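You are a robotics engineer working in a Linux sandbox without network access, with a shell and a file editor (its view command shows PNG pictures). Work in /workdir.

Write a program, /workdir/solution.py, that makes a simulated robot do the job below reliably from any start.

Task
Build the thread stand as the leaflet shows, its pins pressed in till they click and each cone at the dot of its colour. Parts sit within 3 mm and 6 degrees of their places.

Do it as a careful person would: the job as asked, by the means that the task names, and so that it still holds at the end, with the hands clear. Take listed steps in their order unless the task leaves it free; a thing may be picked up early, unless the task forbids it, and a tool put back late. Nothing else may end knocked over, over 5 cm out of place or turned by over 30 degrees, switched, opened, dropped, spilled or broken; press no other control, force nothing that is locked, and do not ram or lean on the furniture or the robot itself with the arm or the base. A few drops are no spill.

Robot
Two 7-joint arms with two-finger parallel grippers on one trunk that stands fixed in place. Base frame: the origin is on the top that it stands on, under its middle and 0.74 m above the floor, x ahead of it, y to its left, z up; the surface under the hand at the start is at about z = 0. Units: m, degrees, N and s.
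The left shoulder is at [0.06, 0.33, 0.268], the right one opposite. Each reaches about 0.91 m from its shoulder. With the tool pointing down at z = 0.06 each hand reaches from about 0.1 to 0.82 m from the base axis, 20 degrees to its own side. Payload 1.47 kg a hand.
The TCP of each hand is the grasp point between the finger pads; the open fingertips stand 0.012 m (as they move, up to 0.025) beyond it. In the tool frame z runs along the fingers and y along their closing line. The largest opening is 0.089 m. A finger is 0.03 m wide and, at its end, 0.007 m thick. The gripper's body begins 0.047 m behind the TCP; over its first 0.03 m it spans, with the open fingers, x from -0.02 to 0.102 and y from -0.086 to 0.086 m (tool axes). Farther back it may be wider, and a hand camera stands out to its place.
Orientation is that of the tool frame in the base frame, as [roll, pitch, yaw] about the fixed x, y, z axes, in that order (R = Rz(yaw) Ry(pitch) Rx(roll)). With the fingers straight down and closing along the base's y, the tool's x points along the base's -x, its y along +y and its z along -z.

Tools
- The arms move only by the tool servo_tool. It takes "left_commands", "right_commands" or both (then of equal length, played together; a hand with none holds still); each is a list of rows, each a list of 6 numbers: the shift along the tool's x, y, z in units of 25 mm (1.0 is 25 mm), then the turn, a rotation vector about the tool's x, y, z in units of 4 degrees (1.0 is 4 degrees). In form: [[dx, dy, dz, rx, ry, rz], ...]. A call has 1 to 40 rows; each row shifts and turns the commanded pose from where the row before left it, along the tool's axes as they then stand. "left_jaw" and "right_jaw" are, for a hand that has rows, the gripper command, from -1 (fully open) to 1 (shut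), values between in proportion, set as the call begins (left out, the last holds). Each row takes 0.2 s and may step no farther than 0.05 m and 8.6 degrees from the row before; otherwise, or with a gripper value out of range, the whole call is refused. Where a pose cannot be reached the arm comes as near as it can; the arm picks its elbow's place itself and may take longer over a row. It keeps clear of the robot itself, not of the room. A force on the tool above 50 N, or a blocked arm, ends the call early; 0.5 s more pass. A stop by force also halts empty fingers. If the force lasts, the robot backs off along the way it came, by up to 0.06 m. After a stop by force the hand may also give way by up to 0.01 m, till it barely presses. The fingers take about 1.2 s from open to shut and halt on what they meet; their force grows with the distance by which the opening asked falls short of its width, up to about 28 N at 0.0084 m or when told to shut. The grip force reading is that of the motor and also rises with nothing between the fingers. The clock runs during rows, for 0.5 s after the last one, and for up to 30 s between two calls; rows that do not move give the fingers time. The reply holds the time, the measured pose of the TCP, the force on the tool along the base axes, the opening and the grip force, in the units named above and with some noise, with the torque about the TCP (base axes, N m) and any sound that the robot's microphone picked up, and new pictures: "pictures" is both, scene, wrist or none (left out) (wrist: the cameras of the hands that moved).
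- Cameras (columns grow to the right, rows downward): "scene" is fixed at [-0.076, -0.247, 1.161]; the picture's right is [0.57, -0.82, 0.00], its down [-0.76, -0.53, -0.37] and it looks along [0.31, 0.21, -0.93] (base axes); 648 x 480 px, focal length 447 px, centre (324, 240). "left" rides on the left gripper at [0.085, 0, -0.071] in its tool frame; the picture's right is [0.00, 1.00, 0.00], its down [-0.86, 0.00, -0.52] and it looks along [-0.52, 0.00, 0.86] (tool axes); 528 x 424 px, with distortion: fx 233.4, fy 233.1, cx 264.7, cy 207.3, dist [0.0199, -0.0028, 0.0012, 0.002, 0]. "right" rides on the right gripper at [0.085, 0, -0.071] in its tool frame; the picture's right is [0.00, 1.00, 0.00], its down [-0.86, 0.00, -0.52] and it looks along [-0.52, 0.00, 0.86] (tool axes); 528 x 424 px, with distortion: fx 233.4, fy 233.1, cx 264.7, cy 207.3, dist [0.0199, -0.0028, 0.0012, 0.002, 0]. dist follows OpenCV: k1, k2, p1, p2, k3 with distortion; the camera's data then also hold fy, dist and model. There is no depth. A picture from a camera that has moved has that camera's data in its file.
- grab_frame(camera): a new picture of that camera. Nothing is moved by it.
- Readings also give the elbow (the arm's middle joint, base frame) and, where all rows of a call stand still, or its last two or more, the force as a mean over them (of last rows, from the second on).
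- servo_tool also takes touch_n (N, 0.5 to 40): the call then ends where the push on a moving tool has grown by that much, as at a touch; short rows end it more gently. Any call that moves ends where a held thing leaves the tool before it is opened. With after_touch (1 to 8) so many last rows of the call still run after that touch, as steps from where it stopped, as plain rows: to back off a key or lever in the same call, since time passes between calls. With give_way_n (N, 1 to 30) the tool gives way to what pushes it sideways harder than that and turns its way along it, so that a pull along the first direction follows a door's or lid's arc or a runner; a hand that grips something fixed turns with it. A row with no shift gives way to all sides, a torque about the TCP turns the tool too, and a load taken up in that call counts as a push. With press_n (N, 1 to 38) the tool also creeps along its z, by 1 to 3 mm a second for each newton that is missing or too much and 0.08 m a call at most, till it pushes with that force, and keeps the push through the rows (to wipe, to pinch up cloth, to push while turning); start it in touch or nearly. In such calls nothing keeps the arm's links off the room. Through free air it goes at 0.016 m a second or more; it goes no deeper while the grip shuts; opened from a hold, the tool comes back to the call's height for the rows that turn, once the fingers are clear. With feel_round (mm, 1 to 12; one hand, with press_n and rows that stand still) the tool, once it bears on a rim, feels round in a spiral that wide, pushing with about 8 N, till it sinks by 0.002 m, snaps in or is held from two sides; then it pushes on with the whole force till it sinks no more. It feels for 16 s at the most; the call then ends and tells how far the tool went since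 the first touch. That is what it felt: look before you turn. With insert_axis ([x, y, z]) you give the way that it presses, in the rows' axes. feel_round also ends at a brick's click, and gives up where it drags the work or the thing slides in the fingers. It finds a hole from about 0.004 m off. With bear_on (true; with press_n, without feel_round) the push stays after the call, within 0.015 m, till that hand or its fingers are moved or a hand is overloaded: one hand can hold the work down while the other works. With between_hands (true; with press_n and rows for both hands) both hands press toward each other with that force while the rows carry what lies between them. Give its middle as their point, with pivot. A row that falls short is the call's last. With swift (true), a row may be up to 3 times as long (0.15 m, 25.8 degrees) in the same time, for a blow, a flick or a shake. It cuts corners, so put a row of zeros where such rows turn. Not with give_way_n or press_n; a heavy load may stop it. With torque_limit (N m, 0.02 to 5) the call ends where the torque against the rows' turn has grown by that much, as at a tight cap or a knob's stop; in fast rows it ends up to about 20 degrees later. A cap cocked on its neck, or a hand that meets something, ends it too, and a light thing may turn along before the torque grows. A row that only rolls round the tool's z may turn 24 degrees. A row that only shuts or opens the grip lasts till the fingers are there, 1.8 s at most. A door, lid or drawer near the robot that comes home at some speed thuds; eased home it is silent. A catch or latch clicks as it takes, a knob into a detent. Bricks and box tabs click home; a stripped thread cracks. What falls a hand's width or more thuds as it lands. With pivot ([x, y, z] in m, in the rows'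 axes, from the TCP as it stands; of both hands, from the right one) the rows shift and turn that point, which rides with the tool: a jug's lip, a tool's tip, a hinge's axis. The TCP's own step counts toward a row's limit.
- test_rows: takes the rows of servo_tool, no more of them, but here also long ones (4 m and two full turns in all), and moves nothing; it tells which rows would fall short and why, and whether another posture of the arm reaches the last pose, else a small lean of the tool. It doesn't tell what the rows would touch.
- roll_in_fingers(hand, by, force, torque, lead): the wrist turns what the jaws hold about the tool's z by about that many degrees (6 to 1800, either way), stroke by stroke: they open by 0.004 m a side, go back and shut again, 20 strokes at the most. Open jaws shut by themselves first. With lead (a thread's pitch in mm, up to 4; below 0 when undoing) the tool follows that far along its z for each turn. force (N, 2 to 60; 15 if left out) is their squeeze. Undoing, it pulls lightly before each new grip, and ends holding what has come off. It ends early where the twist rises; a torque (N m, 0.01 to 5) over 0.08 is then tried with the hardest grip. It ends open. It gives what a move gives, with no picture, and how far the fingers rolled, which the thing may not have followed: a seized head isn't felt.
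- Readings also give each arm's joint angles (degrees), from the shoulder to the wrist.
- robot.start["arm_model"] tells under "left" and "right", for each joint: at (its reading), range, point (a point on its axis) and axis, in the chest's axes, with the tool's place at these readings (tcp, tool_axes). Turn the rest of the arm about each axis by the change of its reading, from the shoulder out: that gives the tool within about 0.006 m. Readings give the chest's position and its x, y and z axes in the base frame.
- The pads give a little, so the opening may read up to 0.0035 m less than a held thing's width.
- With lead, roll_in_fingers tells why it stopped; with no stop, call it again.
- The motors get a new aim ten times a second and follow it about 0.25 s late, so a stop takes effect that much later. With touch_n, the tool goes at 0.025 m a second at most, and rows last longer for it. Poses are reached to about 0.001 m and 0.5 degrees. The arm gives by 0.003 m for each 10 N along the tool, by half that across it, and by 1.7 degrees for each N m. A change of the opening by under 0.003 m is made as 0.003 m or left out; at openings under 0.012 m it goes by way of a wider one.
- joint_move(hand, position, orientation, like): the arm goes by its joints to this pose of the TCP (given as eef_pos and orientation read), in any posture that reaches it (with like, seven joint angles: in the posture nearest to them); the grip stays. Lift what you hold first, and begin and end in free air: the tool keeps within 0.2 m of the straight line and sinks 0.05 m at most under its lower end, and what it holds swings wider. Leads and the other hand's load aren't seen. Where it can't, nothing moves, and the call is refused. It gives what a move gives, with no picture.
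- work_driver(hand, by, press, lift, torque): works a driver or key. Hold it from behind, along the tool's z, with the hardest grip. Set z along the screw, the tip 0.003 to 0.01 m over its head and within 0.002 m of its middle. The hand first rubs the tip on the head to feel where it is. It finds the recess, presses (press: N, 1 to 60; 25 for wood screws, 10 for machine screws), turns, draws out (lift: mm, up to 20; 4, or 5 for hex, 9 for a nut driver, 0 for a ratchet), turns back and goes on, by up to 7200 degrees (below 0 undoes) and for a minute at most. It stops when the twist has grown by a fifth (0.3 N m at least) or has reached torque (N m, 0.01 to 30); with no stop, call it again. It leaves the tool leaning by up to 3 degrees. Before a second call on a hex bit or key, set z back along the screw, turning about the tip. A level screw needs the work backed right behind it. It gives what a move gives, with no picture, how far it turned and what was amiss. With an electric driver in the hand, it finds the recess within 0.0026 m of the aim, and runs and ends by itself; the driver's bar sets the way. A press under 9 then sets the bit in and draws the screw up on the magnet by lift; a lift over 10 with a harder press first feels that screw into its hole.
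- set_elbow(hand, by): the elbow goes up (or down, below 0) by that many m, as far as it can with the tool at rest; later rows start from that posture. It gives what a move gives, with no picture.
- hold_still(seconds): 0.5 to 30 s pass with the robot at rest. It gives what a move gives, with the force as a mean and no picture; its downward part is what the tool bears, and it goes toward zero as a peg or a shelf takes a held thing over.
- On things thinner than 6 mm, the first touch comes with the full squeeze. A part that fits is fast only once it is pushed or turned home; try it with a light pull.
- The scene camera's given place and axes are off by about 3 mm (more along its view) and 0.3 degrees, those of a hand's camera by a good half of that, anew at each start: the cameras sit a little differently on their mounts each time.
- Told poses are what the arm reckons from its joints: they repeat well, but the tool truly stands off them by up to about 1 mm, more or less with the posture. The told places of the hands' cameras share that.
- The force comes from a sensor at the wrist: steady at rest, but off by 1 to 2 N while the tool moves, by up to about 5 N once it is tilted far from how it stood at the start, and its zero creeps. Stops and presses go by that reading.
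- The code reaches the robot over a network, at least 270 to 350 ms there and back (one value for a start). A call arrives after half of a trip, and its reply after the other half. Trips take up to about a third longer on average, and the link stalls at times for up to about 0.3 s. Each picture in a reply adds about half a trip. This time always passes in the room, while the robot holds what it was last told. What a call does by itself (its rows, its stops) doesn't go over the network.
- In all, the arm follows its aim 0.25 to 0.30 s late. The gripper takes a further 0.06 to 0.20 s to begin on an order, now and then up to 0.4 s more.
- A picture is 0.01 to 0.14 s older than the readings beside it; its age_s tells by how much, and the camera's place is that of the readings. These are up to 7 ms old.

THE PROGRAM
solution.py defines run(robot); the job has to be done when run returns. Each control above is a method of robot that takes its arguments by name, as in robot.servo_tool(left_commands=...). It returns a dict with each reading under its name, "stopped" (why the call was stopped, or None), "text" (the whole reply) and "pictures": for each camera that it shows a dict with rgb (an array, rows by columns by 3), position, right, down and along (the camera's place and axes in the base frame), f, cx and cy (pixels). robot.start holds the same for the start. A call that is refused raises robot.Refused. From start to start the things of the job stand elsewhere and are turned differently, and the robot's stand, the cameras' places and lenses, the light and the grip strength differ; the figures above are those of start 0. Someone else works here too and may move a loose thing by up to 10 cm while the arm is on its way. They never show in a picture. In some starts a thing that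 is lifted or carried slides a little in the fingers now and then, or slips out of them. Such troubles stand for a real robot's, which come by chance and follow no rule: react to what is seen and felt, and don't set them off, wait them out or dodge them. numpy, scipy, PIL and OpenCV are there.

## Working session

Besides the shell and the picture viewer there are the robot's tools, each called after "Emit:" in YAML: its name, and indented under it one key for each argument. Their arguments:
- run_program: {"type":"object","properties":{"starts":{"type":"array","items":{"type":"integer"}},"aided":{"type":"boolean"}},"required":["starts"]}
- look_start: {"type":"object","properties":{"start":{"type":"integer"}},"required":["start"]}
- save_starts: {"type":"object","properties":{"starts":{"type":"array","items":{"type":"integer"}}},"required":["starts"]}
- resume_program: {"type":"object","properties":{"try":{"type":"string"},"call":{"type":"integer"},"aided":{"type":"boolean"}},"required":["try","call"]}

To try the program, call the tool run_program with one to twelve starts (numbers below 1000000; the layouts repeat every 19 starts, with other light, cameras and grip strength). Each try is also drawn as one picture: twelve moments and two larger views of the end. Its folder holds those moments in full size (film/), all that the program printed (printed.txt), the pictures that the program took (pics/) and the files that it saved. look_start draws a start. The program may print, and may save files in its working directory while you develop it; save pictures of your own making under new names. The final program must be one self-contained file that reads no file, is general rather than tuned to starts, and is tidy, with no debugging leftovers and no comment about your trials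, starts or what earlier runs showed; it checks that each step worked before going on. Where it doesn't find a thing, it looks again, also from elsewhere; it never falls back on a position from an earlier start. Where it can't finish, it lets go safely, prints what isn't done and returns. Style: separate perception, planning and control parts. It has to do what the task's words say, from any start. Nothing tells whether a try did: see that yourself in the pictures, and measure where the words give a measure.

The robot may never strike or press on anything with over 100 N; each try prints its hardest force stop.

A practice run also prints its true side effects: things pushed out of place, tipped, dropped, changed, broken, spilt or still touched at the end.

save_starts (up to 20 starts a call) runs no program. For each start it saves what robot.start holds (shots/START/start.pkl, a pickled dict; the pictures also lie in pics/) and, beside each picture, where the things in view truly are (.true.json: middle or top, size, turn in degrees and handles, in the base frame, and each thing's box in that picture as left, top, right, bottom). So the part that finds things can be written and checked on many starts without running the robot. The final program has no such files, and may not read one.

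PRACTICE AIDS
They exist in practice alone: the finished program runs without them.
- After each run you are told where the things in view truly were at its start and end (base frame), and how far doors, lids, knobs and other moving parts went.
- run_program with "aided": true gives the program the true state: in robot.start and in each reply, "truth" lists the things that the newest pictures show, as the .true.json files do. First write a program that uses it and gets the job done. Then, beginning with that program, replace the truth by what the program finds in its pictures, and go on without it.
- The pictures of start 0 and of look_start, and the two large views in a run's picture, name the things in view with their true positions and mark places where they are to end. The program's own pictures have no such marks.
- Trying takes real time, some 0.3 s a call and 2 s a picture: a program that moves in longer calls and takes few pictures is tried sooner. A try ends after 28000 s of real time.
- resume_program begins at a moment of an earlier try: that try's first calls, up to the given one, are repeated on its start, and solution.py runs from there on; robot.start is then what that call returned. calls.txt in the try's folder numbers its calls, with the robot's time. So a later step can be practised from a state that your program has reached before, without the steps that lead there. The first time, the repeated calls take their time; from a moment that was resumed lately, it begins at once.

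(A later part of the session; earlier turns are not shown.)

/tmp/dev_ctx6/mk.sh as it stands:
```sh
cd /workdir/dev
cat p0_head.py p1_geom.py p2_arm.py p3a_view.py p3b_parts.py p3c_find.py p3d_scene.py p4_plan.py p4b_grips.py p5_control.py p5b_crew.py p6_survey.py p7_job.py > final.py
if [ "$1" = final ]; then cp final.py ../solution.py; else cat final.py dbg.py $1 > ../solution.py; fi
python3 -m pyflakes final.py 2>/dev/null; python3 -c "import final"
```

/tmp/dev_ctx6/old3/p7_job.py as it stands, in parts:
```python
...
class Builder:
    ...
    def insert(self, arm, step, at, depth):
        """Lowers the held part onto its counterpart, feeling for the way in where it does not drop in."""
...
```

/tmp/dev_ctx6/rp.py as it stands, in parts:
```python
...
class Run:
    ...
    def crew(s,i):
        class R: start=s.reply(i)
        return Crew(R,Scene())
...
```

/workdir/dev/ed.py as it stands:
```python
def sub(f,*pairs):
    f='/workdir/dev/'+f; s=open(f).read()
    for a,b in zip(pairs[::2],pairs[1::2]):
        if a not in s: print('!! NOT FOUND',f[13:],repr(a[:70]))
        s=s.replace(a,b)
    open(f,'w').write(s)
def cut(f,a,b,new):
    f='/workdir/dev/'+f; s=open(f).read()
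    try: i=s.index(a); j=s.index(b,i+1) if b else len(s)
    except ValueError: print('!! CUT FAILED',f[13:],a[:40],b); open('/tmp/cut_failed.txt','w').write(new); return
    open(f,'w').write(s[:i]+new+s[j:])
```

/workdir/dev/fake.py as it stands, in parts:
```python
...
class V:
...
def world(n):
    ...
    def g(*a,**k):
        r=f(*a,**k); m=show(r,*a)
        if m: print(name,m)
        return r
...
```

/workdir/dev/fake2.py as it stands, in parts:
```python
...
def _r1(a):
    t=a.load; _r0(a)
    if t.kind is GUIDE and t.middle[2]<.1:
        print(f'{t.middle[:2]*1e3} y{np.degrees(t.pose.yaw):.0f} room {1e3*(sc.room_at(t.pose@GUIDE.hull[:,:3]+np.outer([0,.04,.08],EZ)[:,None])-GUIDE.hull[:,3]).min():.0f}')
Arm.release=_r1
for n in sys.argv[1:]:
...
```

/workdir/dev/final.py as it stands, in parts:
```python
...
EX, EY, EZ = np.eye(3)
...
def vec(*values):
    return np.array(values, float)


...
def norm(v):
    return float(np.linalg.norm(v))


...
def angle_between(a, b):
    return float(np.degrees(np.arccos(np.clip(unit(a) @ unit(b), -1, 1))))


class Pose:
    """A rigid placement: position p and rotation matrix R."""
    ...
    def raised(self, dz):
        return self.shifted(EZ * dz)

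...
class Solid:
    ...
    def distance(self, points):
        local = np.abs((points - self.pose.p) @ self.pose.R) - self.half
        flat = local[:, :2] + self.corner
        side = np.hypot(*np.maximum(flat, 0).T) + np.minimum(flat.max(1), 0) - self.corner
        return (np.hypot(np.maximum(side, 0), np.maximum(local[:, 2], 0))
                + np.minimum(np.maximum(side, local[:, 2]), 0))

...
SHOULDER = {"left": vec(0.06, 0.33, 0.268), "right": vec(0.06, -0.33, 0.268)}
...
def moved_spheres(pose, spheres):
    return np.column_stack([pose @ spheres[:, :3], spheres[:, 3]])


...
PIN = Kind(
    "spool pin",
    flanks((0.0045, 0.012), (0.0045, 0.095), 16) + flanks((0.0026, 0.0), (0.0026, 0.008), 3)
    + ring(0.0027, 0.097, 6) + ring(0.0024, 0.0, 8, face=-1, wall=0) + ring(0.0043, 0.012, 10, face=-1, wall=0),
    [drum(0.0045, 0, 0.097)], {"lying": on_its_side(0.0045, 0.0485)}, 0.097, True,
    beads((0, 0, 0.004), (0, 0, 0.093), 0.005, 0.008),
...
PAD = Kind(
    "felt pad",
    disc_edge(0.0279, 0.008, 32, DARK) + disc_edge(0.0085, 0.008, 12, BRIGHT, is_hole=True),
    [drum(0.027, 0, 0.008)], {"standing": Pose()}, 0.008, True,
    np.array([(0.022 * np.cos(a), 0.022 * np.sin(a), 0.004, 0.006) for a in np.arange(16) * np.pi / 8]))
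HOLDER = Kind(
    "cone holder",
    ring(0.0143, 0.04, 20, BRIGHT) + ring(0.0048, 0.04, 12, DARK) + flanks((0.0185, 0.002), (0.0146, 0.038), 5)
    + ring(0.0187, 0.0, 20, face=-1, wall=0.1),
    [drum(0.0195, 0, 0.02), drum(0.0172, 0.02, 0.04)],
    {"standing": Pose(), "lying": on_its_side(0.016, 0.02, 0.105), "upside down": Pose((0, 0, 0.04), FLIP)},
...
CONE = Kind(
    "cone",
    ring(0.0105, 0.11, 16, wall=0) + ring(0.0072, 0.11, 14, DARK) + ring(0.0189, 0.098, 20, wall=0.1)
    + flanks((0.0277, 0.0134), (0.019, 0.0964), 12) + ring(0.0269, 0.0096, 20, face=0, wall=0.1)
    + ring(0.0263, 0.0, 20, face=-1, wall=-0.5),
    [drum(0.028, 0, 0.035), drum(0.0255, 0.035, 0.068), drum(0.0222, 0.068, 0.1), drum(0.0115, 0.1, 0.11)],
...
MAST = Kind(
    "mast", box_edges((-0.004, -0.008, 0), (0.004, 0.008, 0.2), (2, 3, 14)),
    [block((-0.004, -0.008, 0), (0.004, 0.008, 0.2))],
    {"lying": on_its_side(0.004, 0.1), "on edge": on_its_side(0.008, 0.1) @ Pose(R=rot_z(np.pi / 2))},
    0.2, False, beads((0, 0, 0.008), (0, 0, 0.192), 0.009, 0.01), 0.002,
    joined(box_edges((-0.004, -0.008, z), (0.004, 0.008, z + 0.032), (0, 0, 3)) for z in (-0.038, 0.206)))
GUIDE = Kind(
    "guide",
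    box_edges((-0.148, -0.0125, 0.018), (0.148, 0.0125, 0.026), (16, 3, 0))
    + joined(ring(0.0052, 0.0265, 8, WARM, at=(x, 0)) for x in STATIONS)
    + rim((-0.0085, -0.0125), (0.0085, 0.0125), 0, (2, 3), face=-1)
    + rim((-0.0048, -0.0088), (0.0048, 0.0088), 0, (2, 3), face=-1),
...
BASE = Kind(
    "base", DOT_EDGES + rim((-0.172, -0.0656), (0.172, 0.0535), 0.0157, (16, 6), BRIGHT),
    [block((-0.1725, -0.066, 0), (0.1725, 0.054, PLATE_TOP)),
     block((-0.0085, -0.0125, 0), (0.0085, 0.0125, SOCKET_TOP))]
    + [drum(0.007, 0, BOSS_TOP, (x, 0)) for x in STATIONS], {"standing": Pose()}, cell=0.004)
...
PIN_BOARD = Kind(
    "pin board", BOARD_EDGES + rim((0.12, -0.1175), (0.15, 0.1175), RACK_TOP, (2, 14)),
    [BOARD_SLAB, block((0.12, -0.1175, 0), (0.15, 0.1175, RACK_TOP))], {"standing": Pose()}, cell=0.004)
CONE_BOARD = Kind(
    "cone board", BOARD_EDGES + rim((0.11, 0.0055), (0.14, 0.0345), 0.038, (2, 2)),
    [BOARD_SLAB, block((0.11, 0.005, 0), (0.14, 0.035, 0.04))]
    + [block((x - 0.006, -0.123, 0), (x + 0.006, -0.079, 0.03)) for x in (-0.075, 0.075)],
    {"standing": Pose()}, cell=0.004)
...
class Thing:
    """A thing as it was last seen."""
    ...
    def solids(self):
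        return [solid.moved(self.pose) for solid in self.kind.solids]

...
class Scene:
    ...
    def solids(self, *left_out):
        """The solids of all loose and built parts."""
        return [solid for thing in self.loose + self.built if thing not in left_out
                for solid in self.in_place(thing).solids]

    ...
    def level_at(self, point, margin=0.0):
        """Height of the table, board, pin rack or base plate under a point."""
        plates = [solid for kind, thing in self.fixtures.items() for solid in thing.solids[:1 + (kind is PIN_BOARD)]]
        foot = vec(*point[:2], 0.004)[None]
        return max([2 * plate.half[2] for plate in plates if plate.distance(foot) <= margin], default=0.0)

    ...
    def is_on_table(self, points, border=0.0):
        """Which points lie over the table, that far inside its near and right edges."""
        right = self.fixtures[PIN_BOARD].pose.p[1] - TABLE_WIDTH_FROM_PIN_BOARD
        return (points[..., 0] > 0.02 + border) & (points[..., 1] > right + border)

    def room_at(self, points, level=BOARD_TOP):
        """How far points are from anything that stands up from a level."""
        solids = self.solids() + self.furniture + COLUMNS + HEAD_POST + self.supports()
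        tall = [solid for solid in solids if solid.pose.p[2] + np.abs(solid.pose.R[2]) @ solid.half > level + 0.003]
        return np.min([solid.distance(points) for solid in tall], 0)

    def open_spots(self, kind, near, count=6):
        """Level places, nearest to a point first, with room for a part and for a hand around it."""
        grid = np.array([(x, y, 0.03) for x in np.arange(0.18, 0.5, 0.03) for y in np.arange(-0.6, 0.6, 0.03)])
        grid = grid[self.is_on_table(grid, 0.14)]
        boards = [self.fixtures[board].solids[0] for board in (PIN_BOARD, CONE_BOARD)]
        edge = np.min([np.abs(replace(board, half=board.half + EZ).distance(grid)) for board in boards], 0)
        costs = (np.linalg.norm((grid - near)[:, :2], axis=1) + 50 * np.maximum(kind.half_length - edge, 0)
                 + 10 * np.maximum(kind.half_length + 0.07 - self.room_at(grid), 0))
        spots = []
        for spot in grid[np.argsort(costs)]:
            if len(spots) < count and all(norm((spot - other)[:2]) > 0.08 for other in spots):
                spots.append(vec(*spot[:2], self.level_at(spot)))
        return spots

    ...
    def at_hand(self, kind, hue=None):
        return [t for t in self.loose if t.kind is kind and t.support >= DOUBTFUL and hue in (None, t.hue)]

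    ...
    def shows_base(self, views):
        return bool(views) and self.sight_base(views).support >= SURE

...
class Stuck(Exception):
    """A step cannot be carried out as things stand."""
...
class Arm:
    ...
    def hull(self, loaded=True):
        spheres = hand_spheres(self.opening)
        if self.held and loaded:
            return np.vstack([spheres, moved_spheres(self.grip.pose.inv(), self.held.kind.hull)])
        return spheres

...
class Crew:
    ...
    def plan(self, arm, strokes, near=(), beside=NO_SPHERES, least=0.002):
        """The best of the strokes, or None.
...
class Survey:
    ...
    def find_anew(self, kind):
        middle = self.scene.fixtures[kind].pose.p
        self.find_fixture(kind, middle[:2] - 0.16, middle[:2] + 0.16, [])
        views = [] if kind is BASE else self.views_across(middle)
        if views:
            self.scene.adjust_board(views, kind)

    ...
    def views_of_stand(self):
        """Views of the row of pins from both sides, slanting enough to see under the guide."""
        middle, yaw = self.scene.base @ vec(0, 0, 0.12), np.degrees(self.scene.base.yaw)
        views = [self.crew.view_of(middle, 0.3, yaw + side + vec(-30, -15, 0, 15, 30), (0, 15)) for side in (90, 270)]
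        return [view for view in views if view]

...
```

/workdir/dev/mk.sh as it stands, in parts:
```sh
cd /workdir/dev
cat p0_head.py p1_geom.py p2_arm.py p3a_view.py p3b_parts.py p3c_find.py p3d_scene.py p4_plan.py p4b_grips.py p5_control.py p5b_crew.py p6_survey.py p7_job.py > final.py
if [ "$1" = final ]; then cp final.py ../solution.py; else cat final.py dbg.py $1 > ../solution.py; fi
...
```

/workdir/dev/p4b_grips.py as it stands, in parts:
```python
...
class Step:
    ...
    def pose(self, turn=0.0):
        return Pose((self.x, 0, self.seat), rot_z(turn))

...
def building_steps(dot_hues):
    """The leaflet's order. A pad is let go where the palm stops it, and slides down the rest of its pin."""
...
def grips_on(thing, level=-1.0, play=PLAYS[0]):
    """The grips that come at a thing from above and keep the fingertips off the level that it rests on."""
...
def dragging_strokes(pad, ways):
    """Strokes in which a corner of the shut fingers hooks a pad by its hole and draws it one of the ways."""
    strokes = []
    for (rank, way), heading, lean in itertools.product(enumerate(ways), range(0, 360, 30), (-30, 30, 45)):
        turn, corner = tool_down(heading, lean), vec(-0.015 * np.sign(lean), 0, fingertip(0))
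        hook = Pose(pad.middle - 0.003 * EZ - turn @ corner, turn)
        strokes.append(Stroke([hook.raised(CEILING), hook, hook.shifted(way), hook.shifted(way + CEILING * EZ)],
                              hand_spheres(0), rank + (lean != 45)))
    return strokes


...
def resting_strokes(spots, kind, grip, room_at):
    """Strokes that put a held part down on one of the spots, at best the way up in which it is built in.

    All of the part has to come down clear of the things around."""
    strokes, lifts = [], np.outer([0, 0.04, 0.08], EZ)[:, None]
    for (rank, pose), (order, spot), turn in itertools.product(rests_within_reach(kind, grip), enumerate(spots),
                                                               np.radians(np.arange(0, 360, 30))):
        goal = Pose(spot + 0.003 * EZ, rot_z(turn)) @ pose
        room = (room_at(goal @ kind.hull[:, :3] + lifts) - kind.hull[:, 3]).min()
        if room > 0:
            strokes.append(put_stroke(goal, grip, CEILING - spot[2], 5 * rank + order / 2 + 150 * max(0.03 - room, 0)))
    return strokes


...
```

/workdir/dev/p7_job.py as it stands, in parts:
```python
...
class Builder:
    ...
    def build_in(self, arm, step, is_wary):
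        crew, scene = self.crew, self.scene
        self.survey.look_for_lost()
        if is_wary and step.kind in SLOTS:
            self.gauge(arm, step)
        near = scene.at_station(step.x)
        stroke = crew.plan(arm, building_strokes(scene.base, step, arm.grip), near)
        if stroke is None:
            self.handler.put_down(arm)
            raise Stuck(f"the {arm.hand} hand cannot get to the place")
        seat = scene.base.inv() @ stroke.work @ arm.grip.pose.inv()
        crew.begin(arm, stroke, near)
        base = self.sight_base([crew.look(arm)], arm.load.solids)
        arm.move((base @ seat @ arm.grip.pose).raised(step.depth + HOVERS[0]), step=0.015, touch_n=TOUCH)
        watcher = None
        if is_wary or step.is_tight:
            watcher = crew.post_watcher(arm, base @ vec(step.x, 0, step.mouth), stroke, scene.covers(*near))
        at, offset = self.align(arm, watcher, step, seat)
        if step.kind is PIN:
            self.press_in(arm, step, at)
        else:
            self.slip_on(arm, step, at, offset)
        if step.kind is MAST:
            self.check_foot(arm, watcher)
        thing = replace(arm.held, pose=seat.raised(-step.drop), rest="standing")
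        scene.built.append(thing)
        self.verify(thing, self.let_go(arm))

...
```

```bash
cd /workdir/dev; python3 - <<'E'
from ed import *
sub('p4b_grips.py',
'''    strokes, lifts = [], np.outer([0, 0.04, 0.08], EZ)[:, None]
''','''    strokes = []
''',
'''        room = (room_at(goal @ kind.hull[:, :3] + lifts) - kind.hull[:, 3]).min()
''','''        swept = np.vstack([moved_spheres(goal.raised(lift), kind.hull) for lift in (0, 0.04, 0.08)])
        room = (room_at(swept[:, :3]) - swept[:, 3]).min()
''')
sub('fake2.py',"(sc.room_at(t.pose@GUIDE.hull[:,:3]+np.outer([0,.04,.08],EZ)[:,None])-GUIDE.hull[:,3]).min()","min((sc.room_at(t.pose@GUIDE.hull[:,:3]+z*EZ)-GUIDE.hull[:,3]).min() for z in (0,.04,.08))")
E
cat p0_head.py p1_geom.py p2_arm.py p3a_view.py p3b_parts.py p3c_find.py p3d_scene.py p4_plan.py p4b_grips.py p5_control.py p5b_crew.py p6_survey.py p7_job.py > final.py; awk 'length>120' final.py
(timeout 400 python3 fake2.py 0 1 2 3 4 5 6 7 8 9 > /tmp/a.txt 2>&1 &  timeout 400 python3 fake2.py 10 11 12 13 14 15 16 17 18 > /tmp/b.txt 2>&1; wait); cat /tmp/a.txt /tmp/b.txt
```

```text
0 cpu 9 0 | [ 180. -120.] y150 room -18 | 2 | [ 180. -120.] y150 room -18
1 cpu 11 1 | [330. 210.] y-120 room -18 | 3 | [330. 210.] y-120 room -18
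2 cpu 14 hand_over True | 0 | [ 180. -120.] y-30 room -18 | 2 | [ 180. -120.] y-30 room -18
3 cpu 21 1 | [ 180. -150.] y150 room -18 | 3 | [ 180. -150.] y150 room -18
4 cpu 15 0 | [330. 180.] y-30 room -18 | 2 | [330. 180.] y-30 room -18
5 cpu 11 1 | [ 360. -120.] y30 room -18 | 3 | [ 360. -120.] y30 room -18
6 cpu 11 0 | [ 420. -150.] y90 room -18 | 2 | [ 420. -150.] y90 room -18
7 cpu 11 1 | [330. -60.] y30 room -18 | 3 | [330. -60.] y30 room -18
8 cpu 8 0 | [330. 180.] y-30 room -18 | 2 | [330. 180.] y-30 room -18
9 cpu 11 1 | cone 2: there is no place to put the guide down | cone 2: there is no place to put the guide down | cone 2: there is no place to put the guide down | cone 2: there is no place to put the guide down | cone 2: there is no place to put the guide down | cone 2: there is no place to put the guide dow
10 cpu 13 0 | [ 300. -360.] y-90 room -18 | 2 | [ 300. -360.] y-90 room -18
11 cpu 11 hand_over True | 1 | [ 420. -150.] y90 room -18 | 3 | [ 420. -150.] y90 room -18
12 cpu 5 0 | cone 1: there is no place to put the guide down | cone 1: there is no place to put the guide down | cone 1: there is no place to put the guide down | cone 1: there is no place to put the guide down | cone 1: there is no place to put the guide down | cone 1: there is no place to put the guide dow
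13 cpu 11 1 | [ 180. -120.] y90 room -18 | 3 | [ 180. -120.] y90 room -18
14 cpu 21 hand_over True | 0 | [ 360. -330.] y90 room -18 | 2 | [ 360. -330.] y90 room -18
15 cpu 34 post_watcher NONE mast | 1 | cone 2: there is no place to put the guide down | cone 2: there is no place to put the guide down | cone 2: there is no place to put the guide down | cone 2: there is no place to put the guide down | cone 2: there is no place to put the guide down | cone 2: there is no p
16 cpu 9 0 | [ 420. -210.] y90 room -18 | 2 | [ 420. -210.] y90 room -18
17 cpu 9 1 | cone 2: there is no place to put the guide down | cone 2: there is no place to put the guide down | cone 2: there is no place to put the guide down | cone 2: there is no place to put the guide down | cone 2: there is no place to put the guide down | cone 2: there is no place to put the guide dow
18 cpu 18 0 | [ 390. -150.] y90 room -18 | 2 | [ 390. -150.] y90 room -18
```

```bash
cd /workdir/dev; cat > /tmp/f3.py <<'E'
import sys; sys.path.insert(0,'/workdir/dev')
from fake import *
def spots(self, kind, near, count, cap, w):
    grid = np.array([(x, y, 0.03) for x in np.arange(0.18, 0.5, 0.03) for y in np.arange(-0.6, 0.6, 0.03)])
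    grid = grid[self.is_on_table(grid, 0.14)]
    boards = [self.fixtures[board].solids[0] for board in (PIN_BOARD, CONE_BOARD)]
    edge = np.min([np.abs(replace(board, half=board.half + EZ).distance(grid)) for board in boards], 0)
    size=min(kind.half_length,cap)
    costs = (np.linalg.norm((grid - near)[:, :2], axis=1) + w * np.maximum(size - edge, 0)
             + 10 * np.maximum(size + 0.07 - self.room_at(grid), 0))
    spots = []
    for spot in grid[np.argsort(costs)]:
        if len(spots) < count and all(norm((spot - other)[:2]) > 0.08 for other in spots):
            spots.append(vec(*spot[:2], self.level_at(spot)))
    return spots
for n in map(int,sys.argv[1:]):
    b=world(n); sc=b.scene; sc.loose=[]
    sc.built=[Thing(s.kind,s.pose(),hue=s.hue) for s in building_steps(sc.dot_hues)[:-1]]
    grip=next(g for g in grips_on(Thing(GUIDE,Pose())) if g.is_final and g.lean<1); o=f'{n} '
    for arm in b.crew.arms:
        arm.held=Thing(GUIDE,Pose()); arm.grip=grip
        for cap,count in ((1,6),(.1,6),(.06,6),(.1,10)):
            S=spots(sc,GUIDE,SHOULDER[arm.hand]*vec(0,.7,0)+.34*EX,count,cap,50)
            st=resting_strokes(S,GUIDE,grip,sc.room_at); p=b.crew.plan(arm,st,least=.001)
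            o+=f' {len(st)}:'+(f'{p.cost:.1f}' if p else '--')
        o+=' |'; arm.held=None
    print(o,flush=True)
E
(timeout 400 python3 /tmp/f3.py 0 1 2 3 4 5 6 7 8 9 > /tmp/a.txt 2>&1 &  timeout 400 python3 /tmp/f3.py 10 11 12 13 14 15 16 17 18 > /tmp/b.txt 2>&1; wait); cat /tmp/a.txt /tmp/b.txt
```

```text
0  36:0.5 64:0.5 124:0.5 76:0.5 | 16:5.5 68:0.6 120:0.7 84:0.6 |
1  24:0.5 60:0.9 84:0.5 80:0.9 | 36:1.6 84:0.5 104:0.7 84:0.5 |
2  24:0.4 64:0.7 92:0.3 80:0.7 | 28:1.2 80:0.6 92:1.1 88:0.6 |
3  28:0.6 68:0.9 96:0.8 84:0.9 | 44:2.0 76:0.9 112:2.0 88:0.9 |
4  12:4.3 52:0.5 112:0.6 64:0.5 | 24:1.6 60:0.7 120:0.6 88:0.7 |
5  32:0.5 56:0.4 120:0.4 68:0.4 | 12:5.9 60:0.6 120:1.2 64:0.6 |
6  40:0.7 76:0.4 84:0.4 92:0.4 | 40:0.4 80:0.8 100:0.7 100:0.8 |
7  36:1.8 64:0.6 108:0.5 80:0.6 | 24:1.4 68:0.4 96:0.7 92:0.4 |
8  4:5.4 56:0.4 120:0.7 68:0.4 | 16:1.5 76:0.5 120:0.6 92:0.5 |
9  8:-- 52:0.4 116:0.5 56:0.4 | 16:1.1 72:0.7 116:0.7 84:0.7 |
10  16:1.5 44:1.4 108:0.9 52:1.4 | 16:1.9 60:1.5 96:1.5 68:1.5 |
11  44:0.6 84:0.6 84:0.6 112:0.6 | 60:0.5 92:0.8 112:0.6 104:0.8 |
12  20:1.0 64:1.1 92:0.9 72:1.1 | 0:-- 64:1.8 112:1.6 64:1.8 |
13  40:1.6 60:0.6 80:0.6 72:0.6 | 24:2.5 56:0.7 100:0.7 84:0.7 |
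14  32:1.0 72:0.9 100:0.4 84:0.9 | 44:2.2 84:1.1 96:0.8 104:1.1 |
15  8:-- 52:0.4 112:1.0 60:0.4 | 12:0.6 72:0.7 112:0.7 84:0.7 |
16  48:0.6 76:0.5 84:0.5 88:0.5 | 28:0.5 64:0.7 116:0.6 84:0.7 |
17  32:0.6 52:0.6 88:0.6 68:0.6 | 8:-- 56:0.8 104:1.3 60:0.8 |
18  32:1.2 60:0.9 68:0.8 76:0.9 | 32:0.9 64:1.5 92:1.0 88:1.5 |
```

```bash
cd /workdir/dev; python3 - <<'E'
from ed import *
sub('p3d_scene.py',
'''        """Level places, nearest to a point first, with room for a part and for a hand around it."""
        grid = np.array([(x, y, 0.03) for x in np.arange(0.18, 0.5, 0.03) for y in np.arange(-0.6, 0.6, 0.03)])
''','''        """Level places, nearest to a point first, with room for a part (a long one's middle) and a hand around it."""
        size = min(kind.half_length, 0.1)
        grid = np.array([(x, y, 0.03) for x in np.arange(0.18, 0.5, 0.03) for y in np.arange(-0.6, 0.6, 0.03)])
''',
'''50 * np.maximum(kind.half_length - edge, 0)
                 + 10 * np.maximum(kind.half_length + 0.07 - self.room_at(grid), 0))''',
'''50 * np.maximum(size - edge, 0)
                 + 10 * np.maximum(size + 0.07 - self.room_at(grid), 0))''')
E
cat p0_head.py p1_geom.py p2_arm.py p3a_view.py p3b_parts.py p3c_find.py p3d_scene.py p4_plan.py p4b_grips.py p5_control.py p5b_crew.py p6_survey.py p7_job.py > final.py; awk 'length>120' final.py
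sed -i 's/^Arm.release=_r1$//' fake2.py
cat > /tmp/f4.py <<'E'
import sys; sys.path.insert(0,'/workdir/dev')
from fake import *
# put-down feasibility for every kind, at its stage of the job, with final and other grips
for n in map(int,sys.argv[1:]):
    o=f'{n} '
    for kind in (PIN,PAD,HOLDER,CONE,MAST):
        b=world(n); sc=b.scene; steps=building_steps(sc.dot_hues); i=[s.kind for s in steps].index(kind)
        for st in steps[:i+1]:
            t=sc.at_hand(st.kind,st.hue)[0]; sc.loose.remove(t)
            if st is not steps[i]: sc.built.append(replace(t,pose=st.pose(),rest='standing'))
        rest=list(kind.rests.values())[-1 if kind is not MAST else 0]
        grip=min(grips_on(Thing(kind,rest),0.0),key=lambda g:angle_between(rest.R@g.pose.axis,-EZ))
        for arm in b.crew.arms:
            arm.held=Thing(kind,Pose()); arm.grip=grip
            S=sc.open_spots(kind,SHOULDER[arm.hand]*vec(0,.7,0)+.34*EX)
            st=resting_strokes(S,kind,grip,sc.room_at); p=b.crew.plan(arm,st,least=.001)
            o+=f' {len(st)}:'+(f'{p.cost:.1f}' if p else 'NONE'); arm.held=None
        o+=' |'
    print(o,flush=True)
E
(timeout 280 python3 fake2.py 9 12 15 17 0 > /tmp/a.txt 2>&1 &  timeout 280 python3 /tmp/f4.py 0 3 5 9 12 14 15 17 > /tmp/b.txt 2>&1; wait); cat /tmp/a.txt /tmp/b.txt; diff final031.py final.py
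```

```text
9 cpu 16 1 | 3
12 cpu 12 0 | 2
15 cpu 37 post_watcher NONE mast | 1 | 3
17 cpu 14 1 | 3
0 cpu 8 0 | 2
0  138:0.8 144:0.5 | 144:0.6 144:0.5 | 144:10.5 144:10.5 | 72:5.4 72:5.4 | 105:0.5 109:0.4 |
3  144:1.7 144:0.8 | 144:1.8 144:0.4 | 144:11.6 144:10.4 | 72:5.3 72:5.4 | 114:0.5 110:0.8 |
5  141:0.7 141:0.2 | 144:0.6 144:0.2 | 144:10.8 144:10.3 | 72:5.4 66:5.3 | 102:0.4 110:0.5 |
9  138:0.7 144:0.9 | 144:0.7 144:0.9 | 144:10.6 144:10.9 | 72:5.5 72:5.4 | 106:0.4 117:0.6 |
12  144:1.0 144:0.9 | 144:0.8 144:1.1 | 144:11.2 144:11.0 | 72:5.5 70:5.9 | 126:0.8 126:1.1 |
14  144:0.4 144:0.3 | 144:0.4 144:0.8 | 144:10.7 144:10.7 | 72:5.3 72:5.3 | 120:0.5 120:0.9 |
15  132:0.6 139:0.7 | 144:0.6 144:1.1 | 144:10.6 144:10.8 | 72:5.5 72:5.7 | 96:0.4 100:0.6 |
17  144:1.2 132:0.6 | 144:1.2 144:0.6 | 144:10.7 144:10.6 | 72:5.5 72:5.6 | 96:0.7 104:0.7 |
1138a1139
> FAINT = (PAD, HOLDER)  # kinds whose edges are hard to make out on the base
1212c1213,1214
<         """Level places, nearest to a point first, with room for a part and for a hand around it."""
---
>         """Level places, nearest to a point first, with room for a part (a long one's middle) and a hand around it."""
>         size = min(kind.half_length, 0.1)
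1217,1218c1219,1220
<         costs = (np.linalg.norm((grid - near)[:, :2], axis=1) + 50 * np.maximum(kind.half_length - edge, 0)
<                  + 10 * np.maximum(kind.half_length + 0.07 - self.room_at(grid), 0))
---
>         costs = (np.linalg.norm((grid - near)[:, :2], axis=1) + 50 * np.maximum(size - edge, 0)
>                  + 10 * np.maximum(size + 0.07 - self.room_at(grid), 0))
1318c1320
<         """A part that has just been let go, as the views show it: in its seat, or stuck above it."""
---
>         """A built part as the views show it: in its seat, or stuck above it."""
1326a1329,1344
>     def has_left(self, views, thing):
>         """Whether the views show that a built part is not in its place; a pin that has clicked stays."""
>         if thing.kind is PIN:
>             return False
>         seen = self.sight_built(views, thing)
>         is_in_view = seen.seen >= max(30, 0.4 * len(thing.kind.outline))
>         return is_in_view and seen.support < (0.3 if thing.kind in FAINT else SURE)
> 
>     def shows_base(self, views):
>         return bool(views) and self.sight_base(views).support >= SURE
> 
>     def strays(self, views):
>         """Of the uppermost parts on the pins, those that have left their places."""
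>         tops = [thing for x in STATIONS for thing in self.at_station(x)[-1:]]
>         return [thing for thing in tops if self.has_left(views, thing)] if self.shows_base(views) else []
> 
1944,1948c1962,1974
< def resting_strokes(spots, kind, grip):
<     """Strokes that put a held part down on one of the spots, at best the way up in which it is built in."""
<     return [put_stroke(Pose(spot + 0.003 * EZ, rot_z(turn)) @ pose, grip, CEILING - spot[2], 5 * rank + 0.5 * order)
<             for rank, pose in rests_within_reach(kind, grip) for order, spot in enumerate(spots)
<             for turn in np.radians(np.arange(0, 360, 30))]
---
> def resting_strokes(spots, kind, grip, room_at):
>     """Strokes that put a held part down on one of the spots, at best the way up in which it is built in.
> 
>     All of the part has to come down clear of the things around."""
>     strokes = []
>     for (rank, pose), (order, spot), turn in itertools.product(rests_within_reach(kind, grip), enumerate(spots),
>                                                                np.radians(np.arange(0, 360, 30))):
>         goal = Pose(spot + 0.003 * EZ, rot_z(turn)) @ pose
>         swept = np.vstack([moved_spheres(goal.raised(lift), kind.hull) for lift in (0, 0.04, 0.08)])
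>         room = (room_at(swept[:, :3]) - swept[:, 3]).min()
>         if room > 0:
>             strokes.append(put_stroke(goal, grip, CEILING - spot[2], 5 * rank + order / 2 + 150 * max(0.03 - room, 0)))
>     return strokes
2442a2469,2485
>     def views_of_stand(self):
>         """Views of the row of pins from both sides, slanting enough to see under the guide."""
>         middle, yaw = self.scene.base @ vec(0, 0, 0.12), np.degrees(self.scene.base.yaw)
>         views = [self.crew.view_of(middle, 0.3, yaw + side + vec(-30, -15, 0, 15, 30), (0, 15)) for side in (90, 270)]
>         return [view for view in views if view]
> 
>     def inspect(self):
>         """Looks the stand over, and takes note of the built parts that have left their places."""
>         views = self.views_of_stand()
>         if not self.scene.shows_base(views):
>             self.find_anew(BASE)
>             views = self.views_of_stand()
>         for thing in self.scene.strays(views):
>             print(f"A {thing.kind.name} has left its place.")
>             self.note_dropped(self.scene.in_place(thing))
>             self.scene.built.remove(thing)
> 
2523a2567,2583
>     def take_off(self, built):
>         """Takes a built part off the stand again."""
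>         scene = self.scene
>         self.survey.look_for_lost()
>         thing = replace(scene.in_place(built), support=1.0)
>         scene.built.remove(built)
>         scene.loose.append(thing)
>         try:
>             plan = self.plan_pick(thing)
>             if plan is None:
>                 raise Stuck(f"neither hand can take the {thing.kind.name} off")
>             self.take(*plan, thing)
>         finally:
>             if thing in scene.loose:
>                 scene.loose.remove(thing)
>                 scene.built.append(built)
> 
2657c2717
<         stroke = crew.plan(arm, resting_strokes(spots, kind, arm.grip), least=0.001)
---
>         stroke = crew.plan(arm, resting_strokes(spots, kind, arm.grip, self.scene.room_at), least=0.001)
2674a2735
> STEPS_DONE_TWICE = 8
2681c2742
<     """Carries out the steps one by one, and tries a step anew where it fails."""
---
>     """Carries out the steps one by one, and tries a step anew where it fails or comes undone."""
2688a2750,2762
>     def steps_left(self):
>         hues = self.scene.dot_hues or [None] * len(STATIONS)
>         return [step for step in building_steps(hues) if not self.scene.is_built(step.kind, step.x)]
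> 
>     def build(self):
>         for _ in range(len(self.steps_left()) + STEPS_DONE_TWICE):
>             self.carry_out(self.steps_left()[0])
>             if not self.steps_left():
>                 self.survey.inspect()
>                 if not self.steps_left():
>                     return
>         raise Stuck("the parts do not stay in their places")
> 
2695a2770,2771
>                     if self.scene.is_built(GUIDE, 0):
>                         self.handler.take_off(self.scene.at_station(0)[-1])
2734,2735c2810,2811
<                 views = self.survey.views_across(middle)
<                 arrived = bool(views) and scene.sight_built(views, thing).support >= (SURE if step.is_tight else 0.42)
---
>                 views, least = self.survey.views_across(middle), 0.42 if step.kind in FAINT else SURE
>                 arrived = bool(views) and scene.sight_built(views, thing).support >= least
2791c2867
<         self.verify(step, thing, self.let_go(arm))
---
>         self.verify(thing, self.let_go(arm))
2881,2884c2957,2959
<     def verify(self, step, thing, views):
<         """Raises unless the views show a part that has just been let go in its place; a pin has clicked."""
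<         seen = self.scene.sight_built(views, thing)
<         if step.kind is not PIN and seen.seen >= 30 and seen.support < (SURE if step.is_tight else 0.3):
---
>     def verify(self, thing, views):
>         """Raises if a part that has just been let go is not in its place; looks closer if another seems not to be."""
>         if self.scene.has_left(views, thing):
2887a2963,2964
>         if self.scene.strays(views):
>             self.survey.inspect()
2902d2978
<     steps = None
2905,2908c2981
<         steps = building_steps(builder.scene.dot_hues)
<         while steps:
<             builder.carry_out(steps[0])
<             steps.pop(0)
---
>         builder.build()
2911c2984
<         print(f"Giving up: {trouble}. Not done: {', '.join(map(str, steps)) if steps else 'all steps'}.")
---
>         print(f"Giving up: {trouble}. Not done: {', '.join(map(str, builder.steps_left())) or 'the last inspection'}.")
```

```bash
cd /workdir/dev; python3 - <<'E'
from ed import *
sub('p6_survey.py',
'''        views = self.views_of_stand()
        if not self.scene.shows_base(views):
            self.find_anew(BASE)
            views = self.views_of_stand()
''','''        views = self.views_of_stand()
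        if not self.scene.shows_base(views):
            self.find_anew(BASE)
            views = self.views_of_stand()
            if not self.scene.shows_base(views):
                raise Stuck("neither hand gets a clear view of the stand")
''')
E
sh mk.sh final; cp final.py final033.py; cmp final033.py ../solution.py && echo built; awk 'length>120' final.py; grep -n "open(\|pickle\|truth\|TODO\|debug" final.py; timeout 200 python3 fake2.py 9
```

```text
built
9 cpu 16 1 | 3
```

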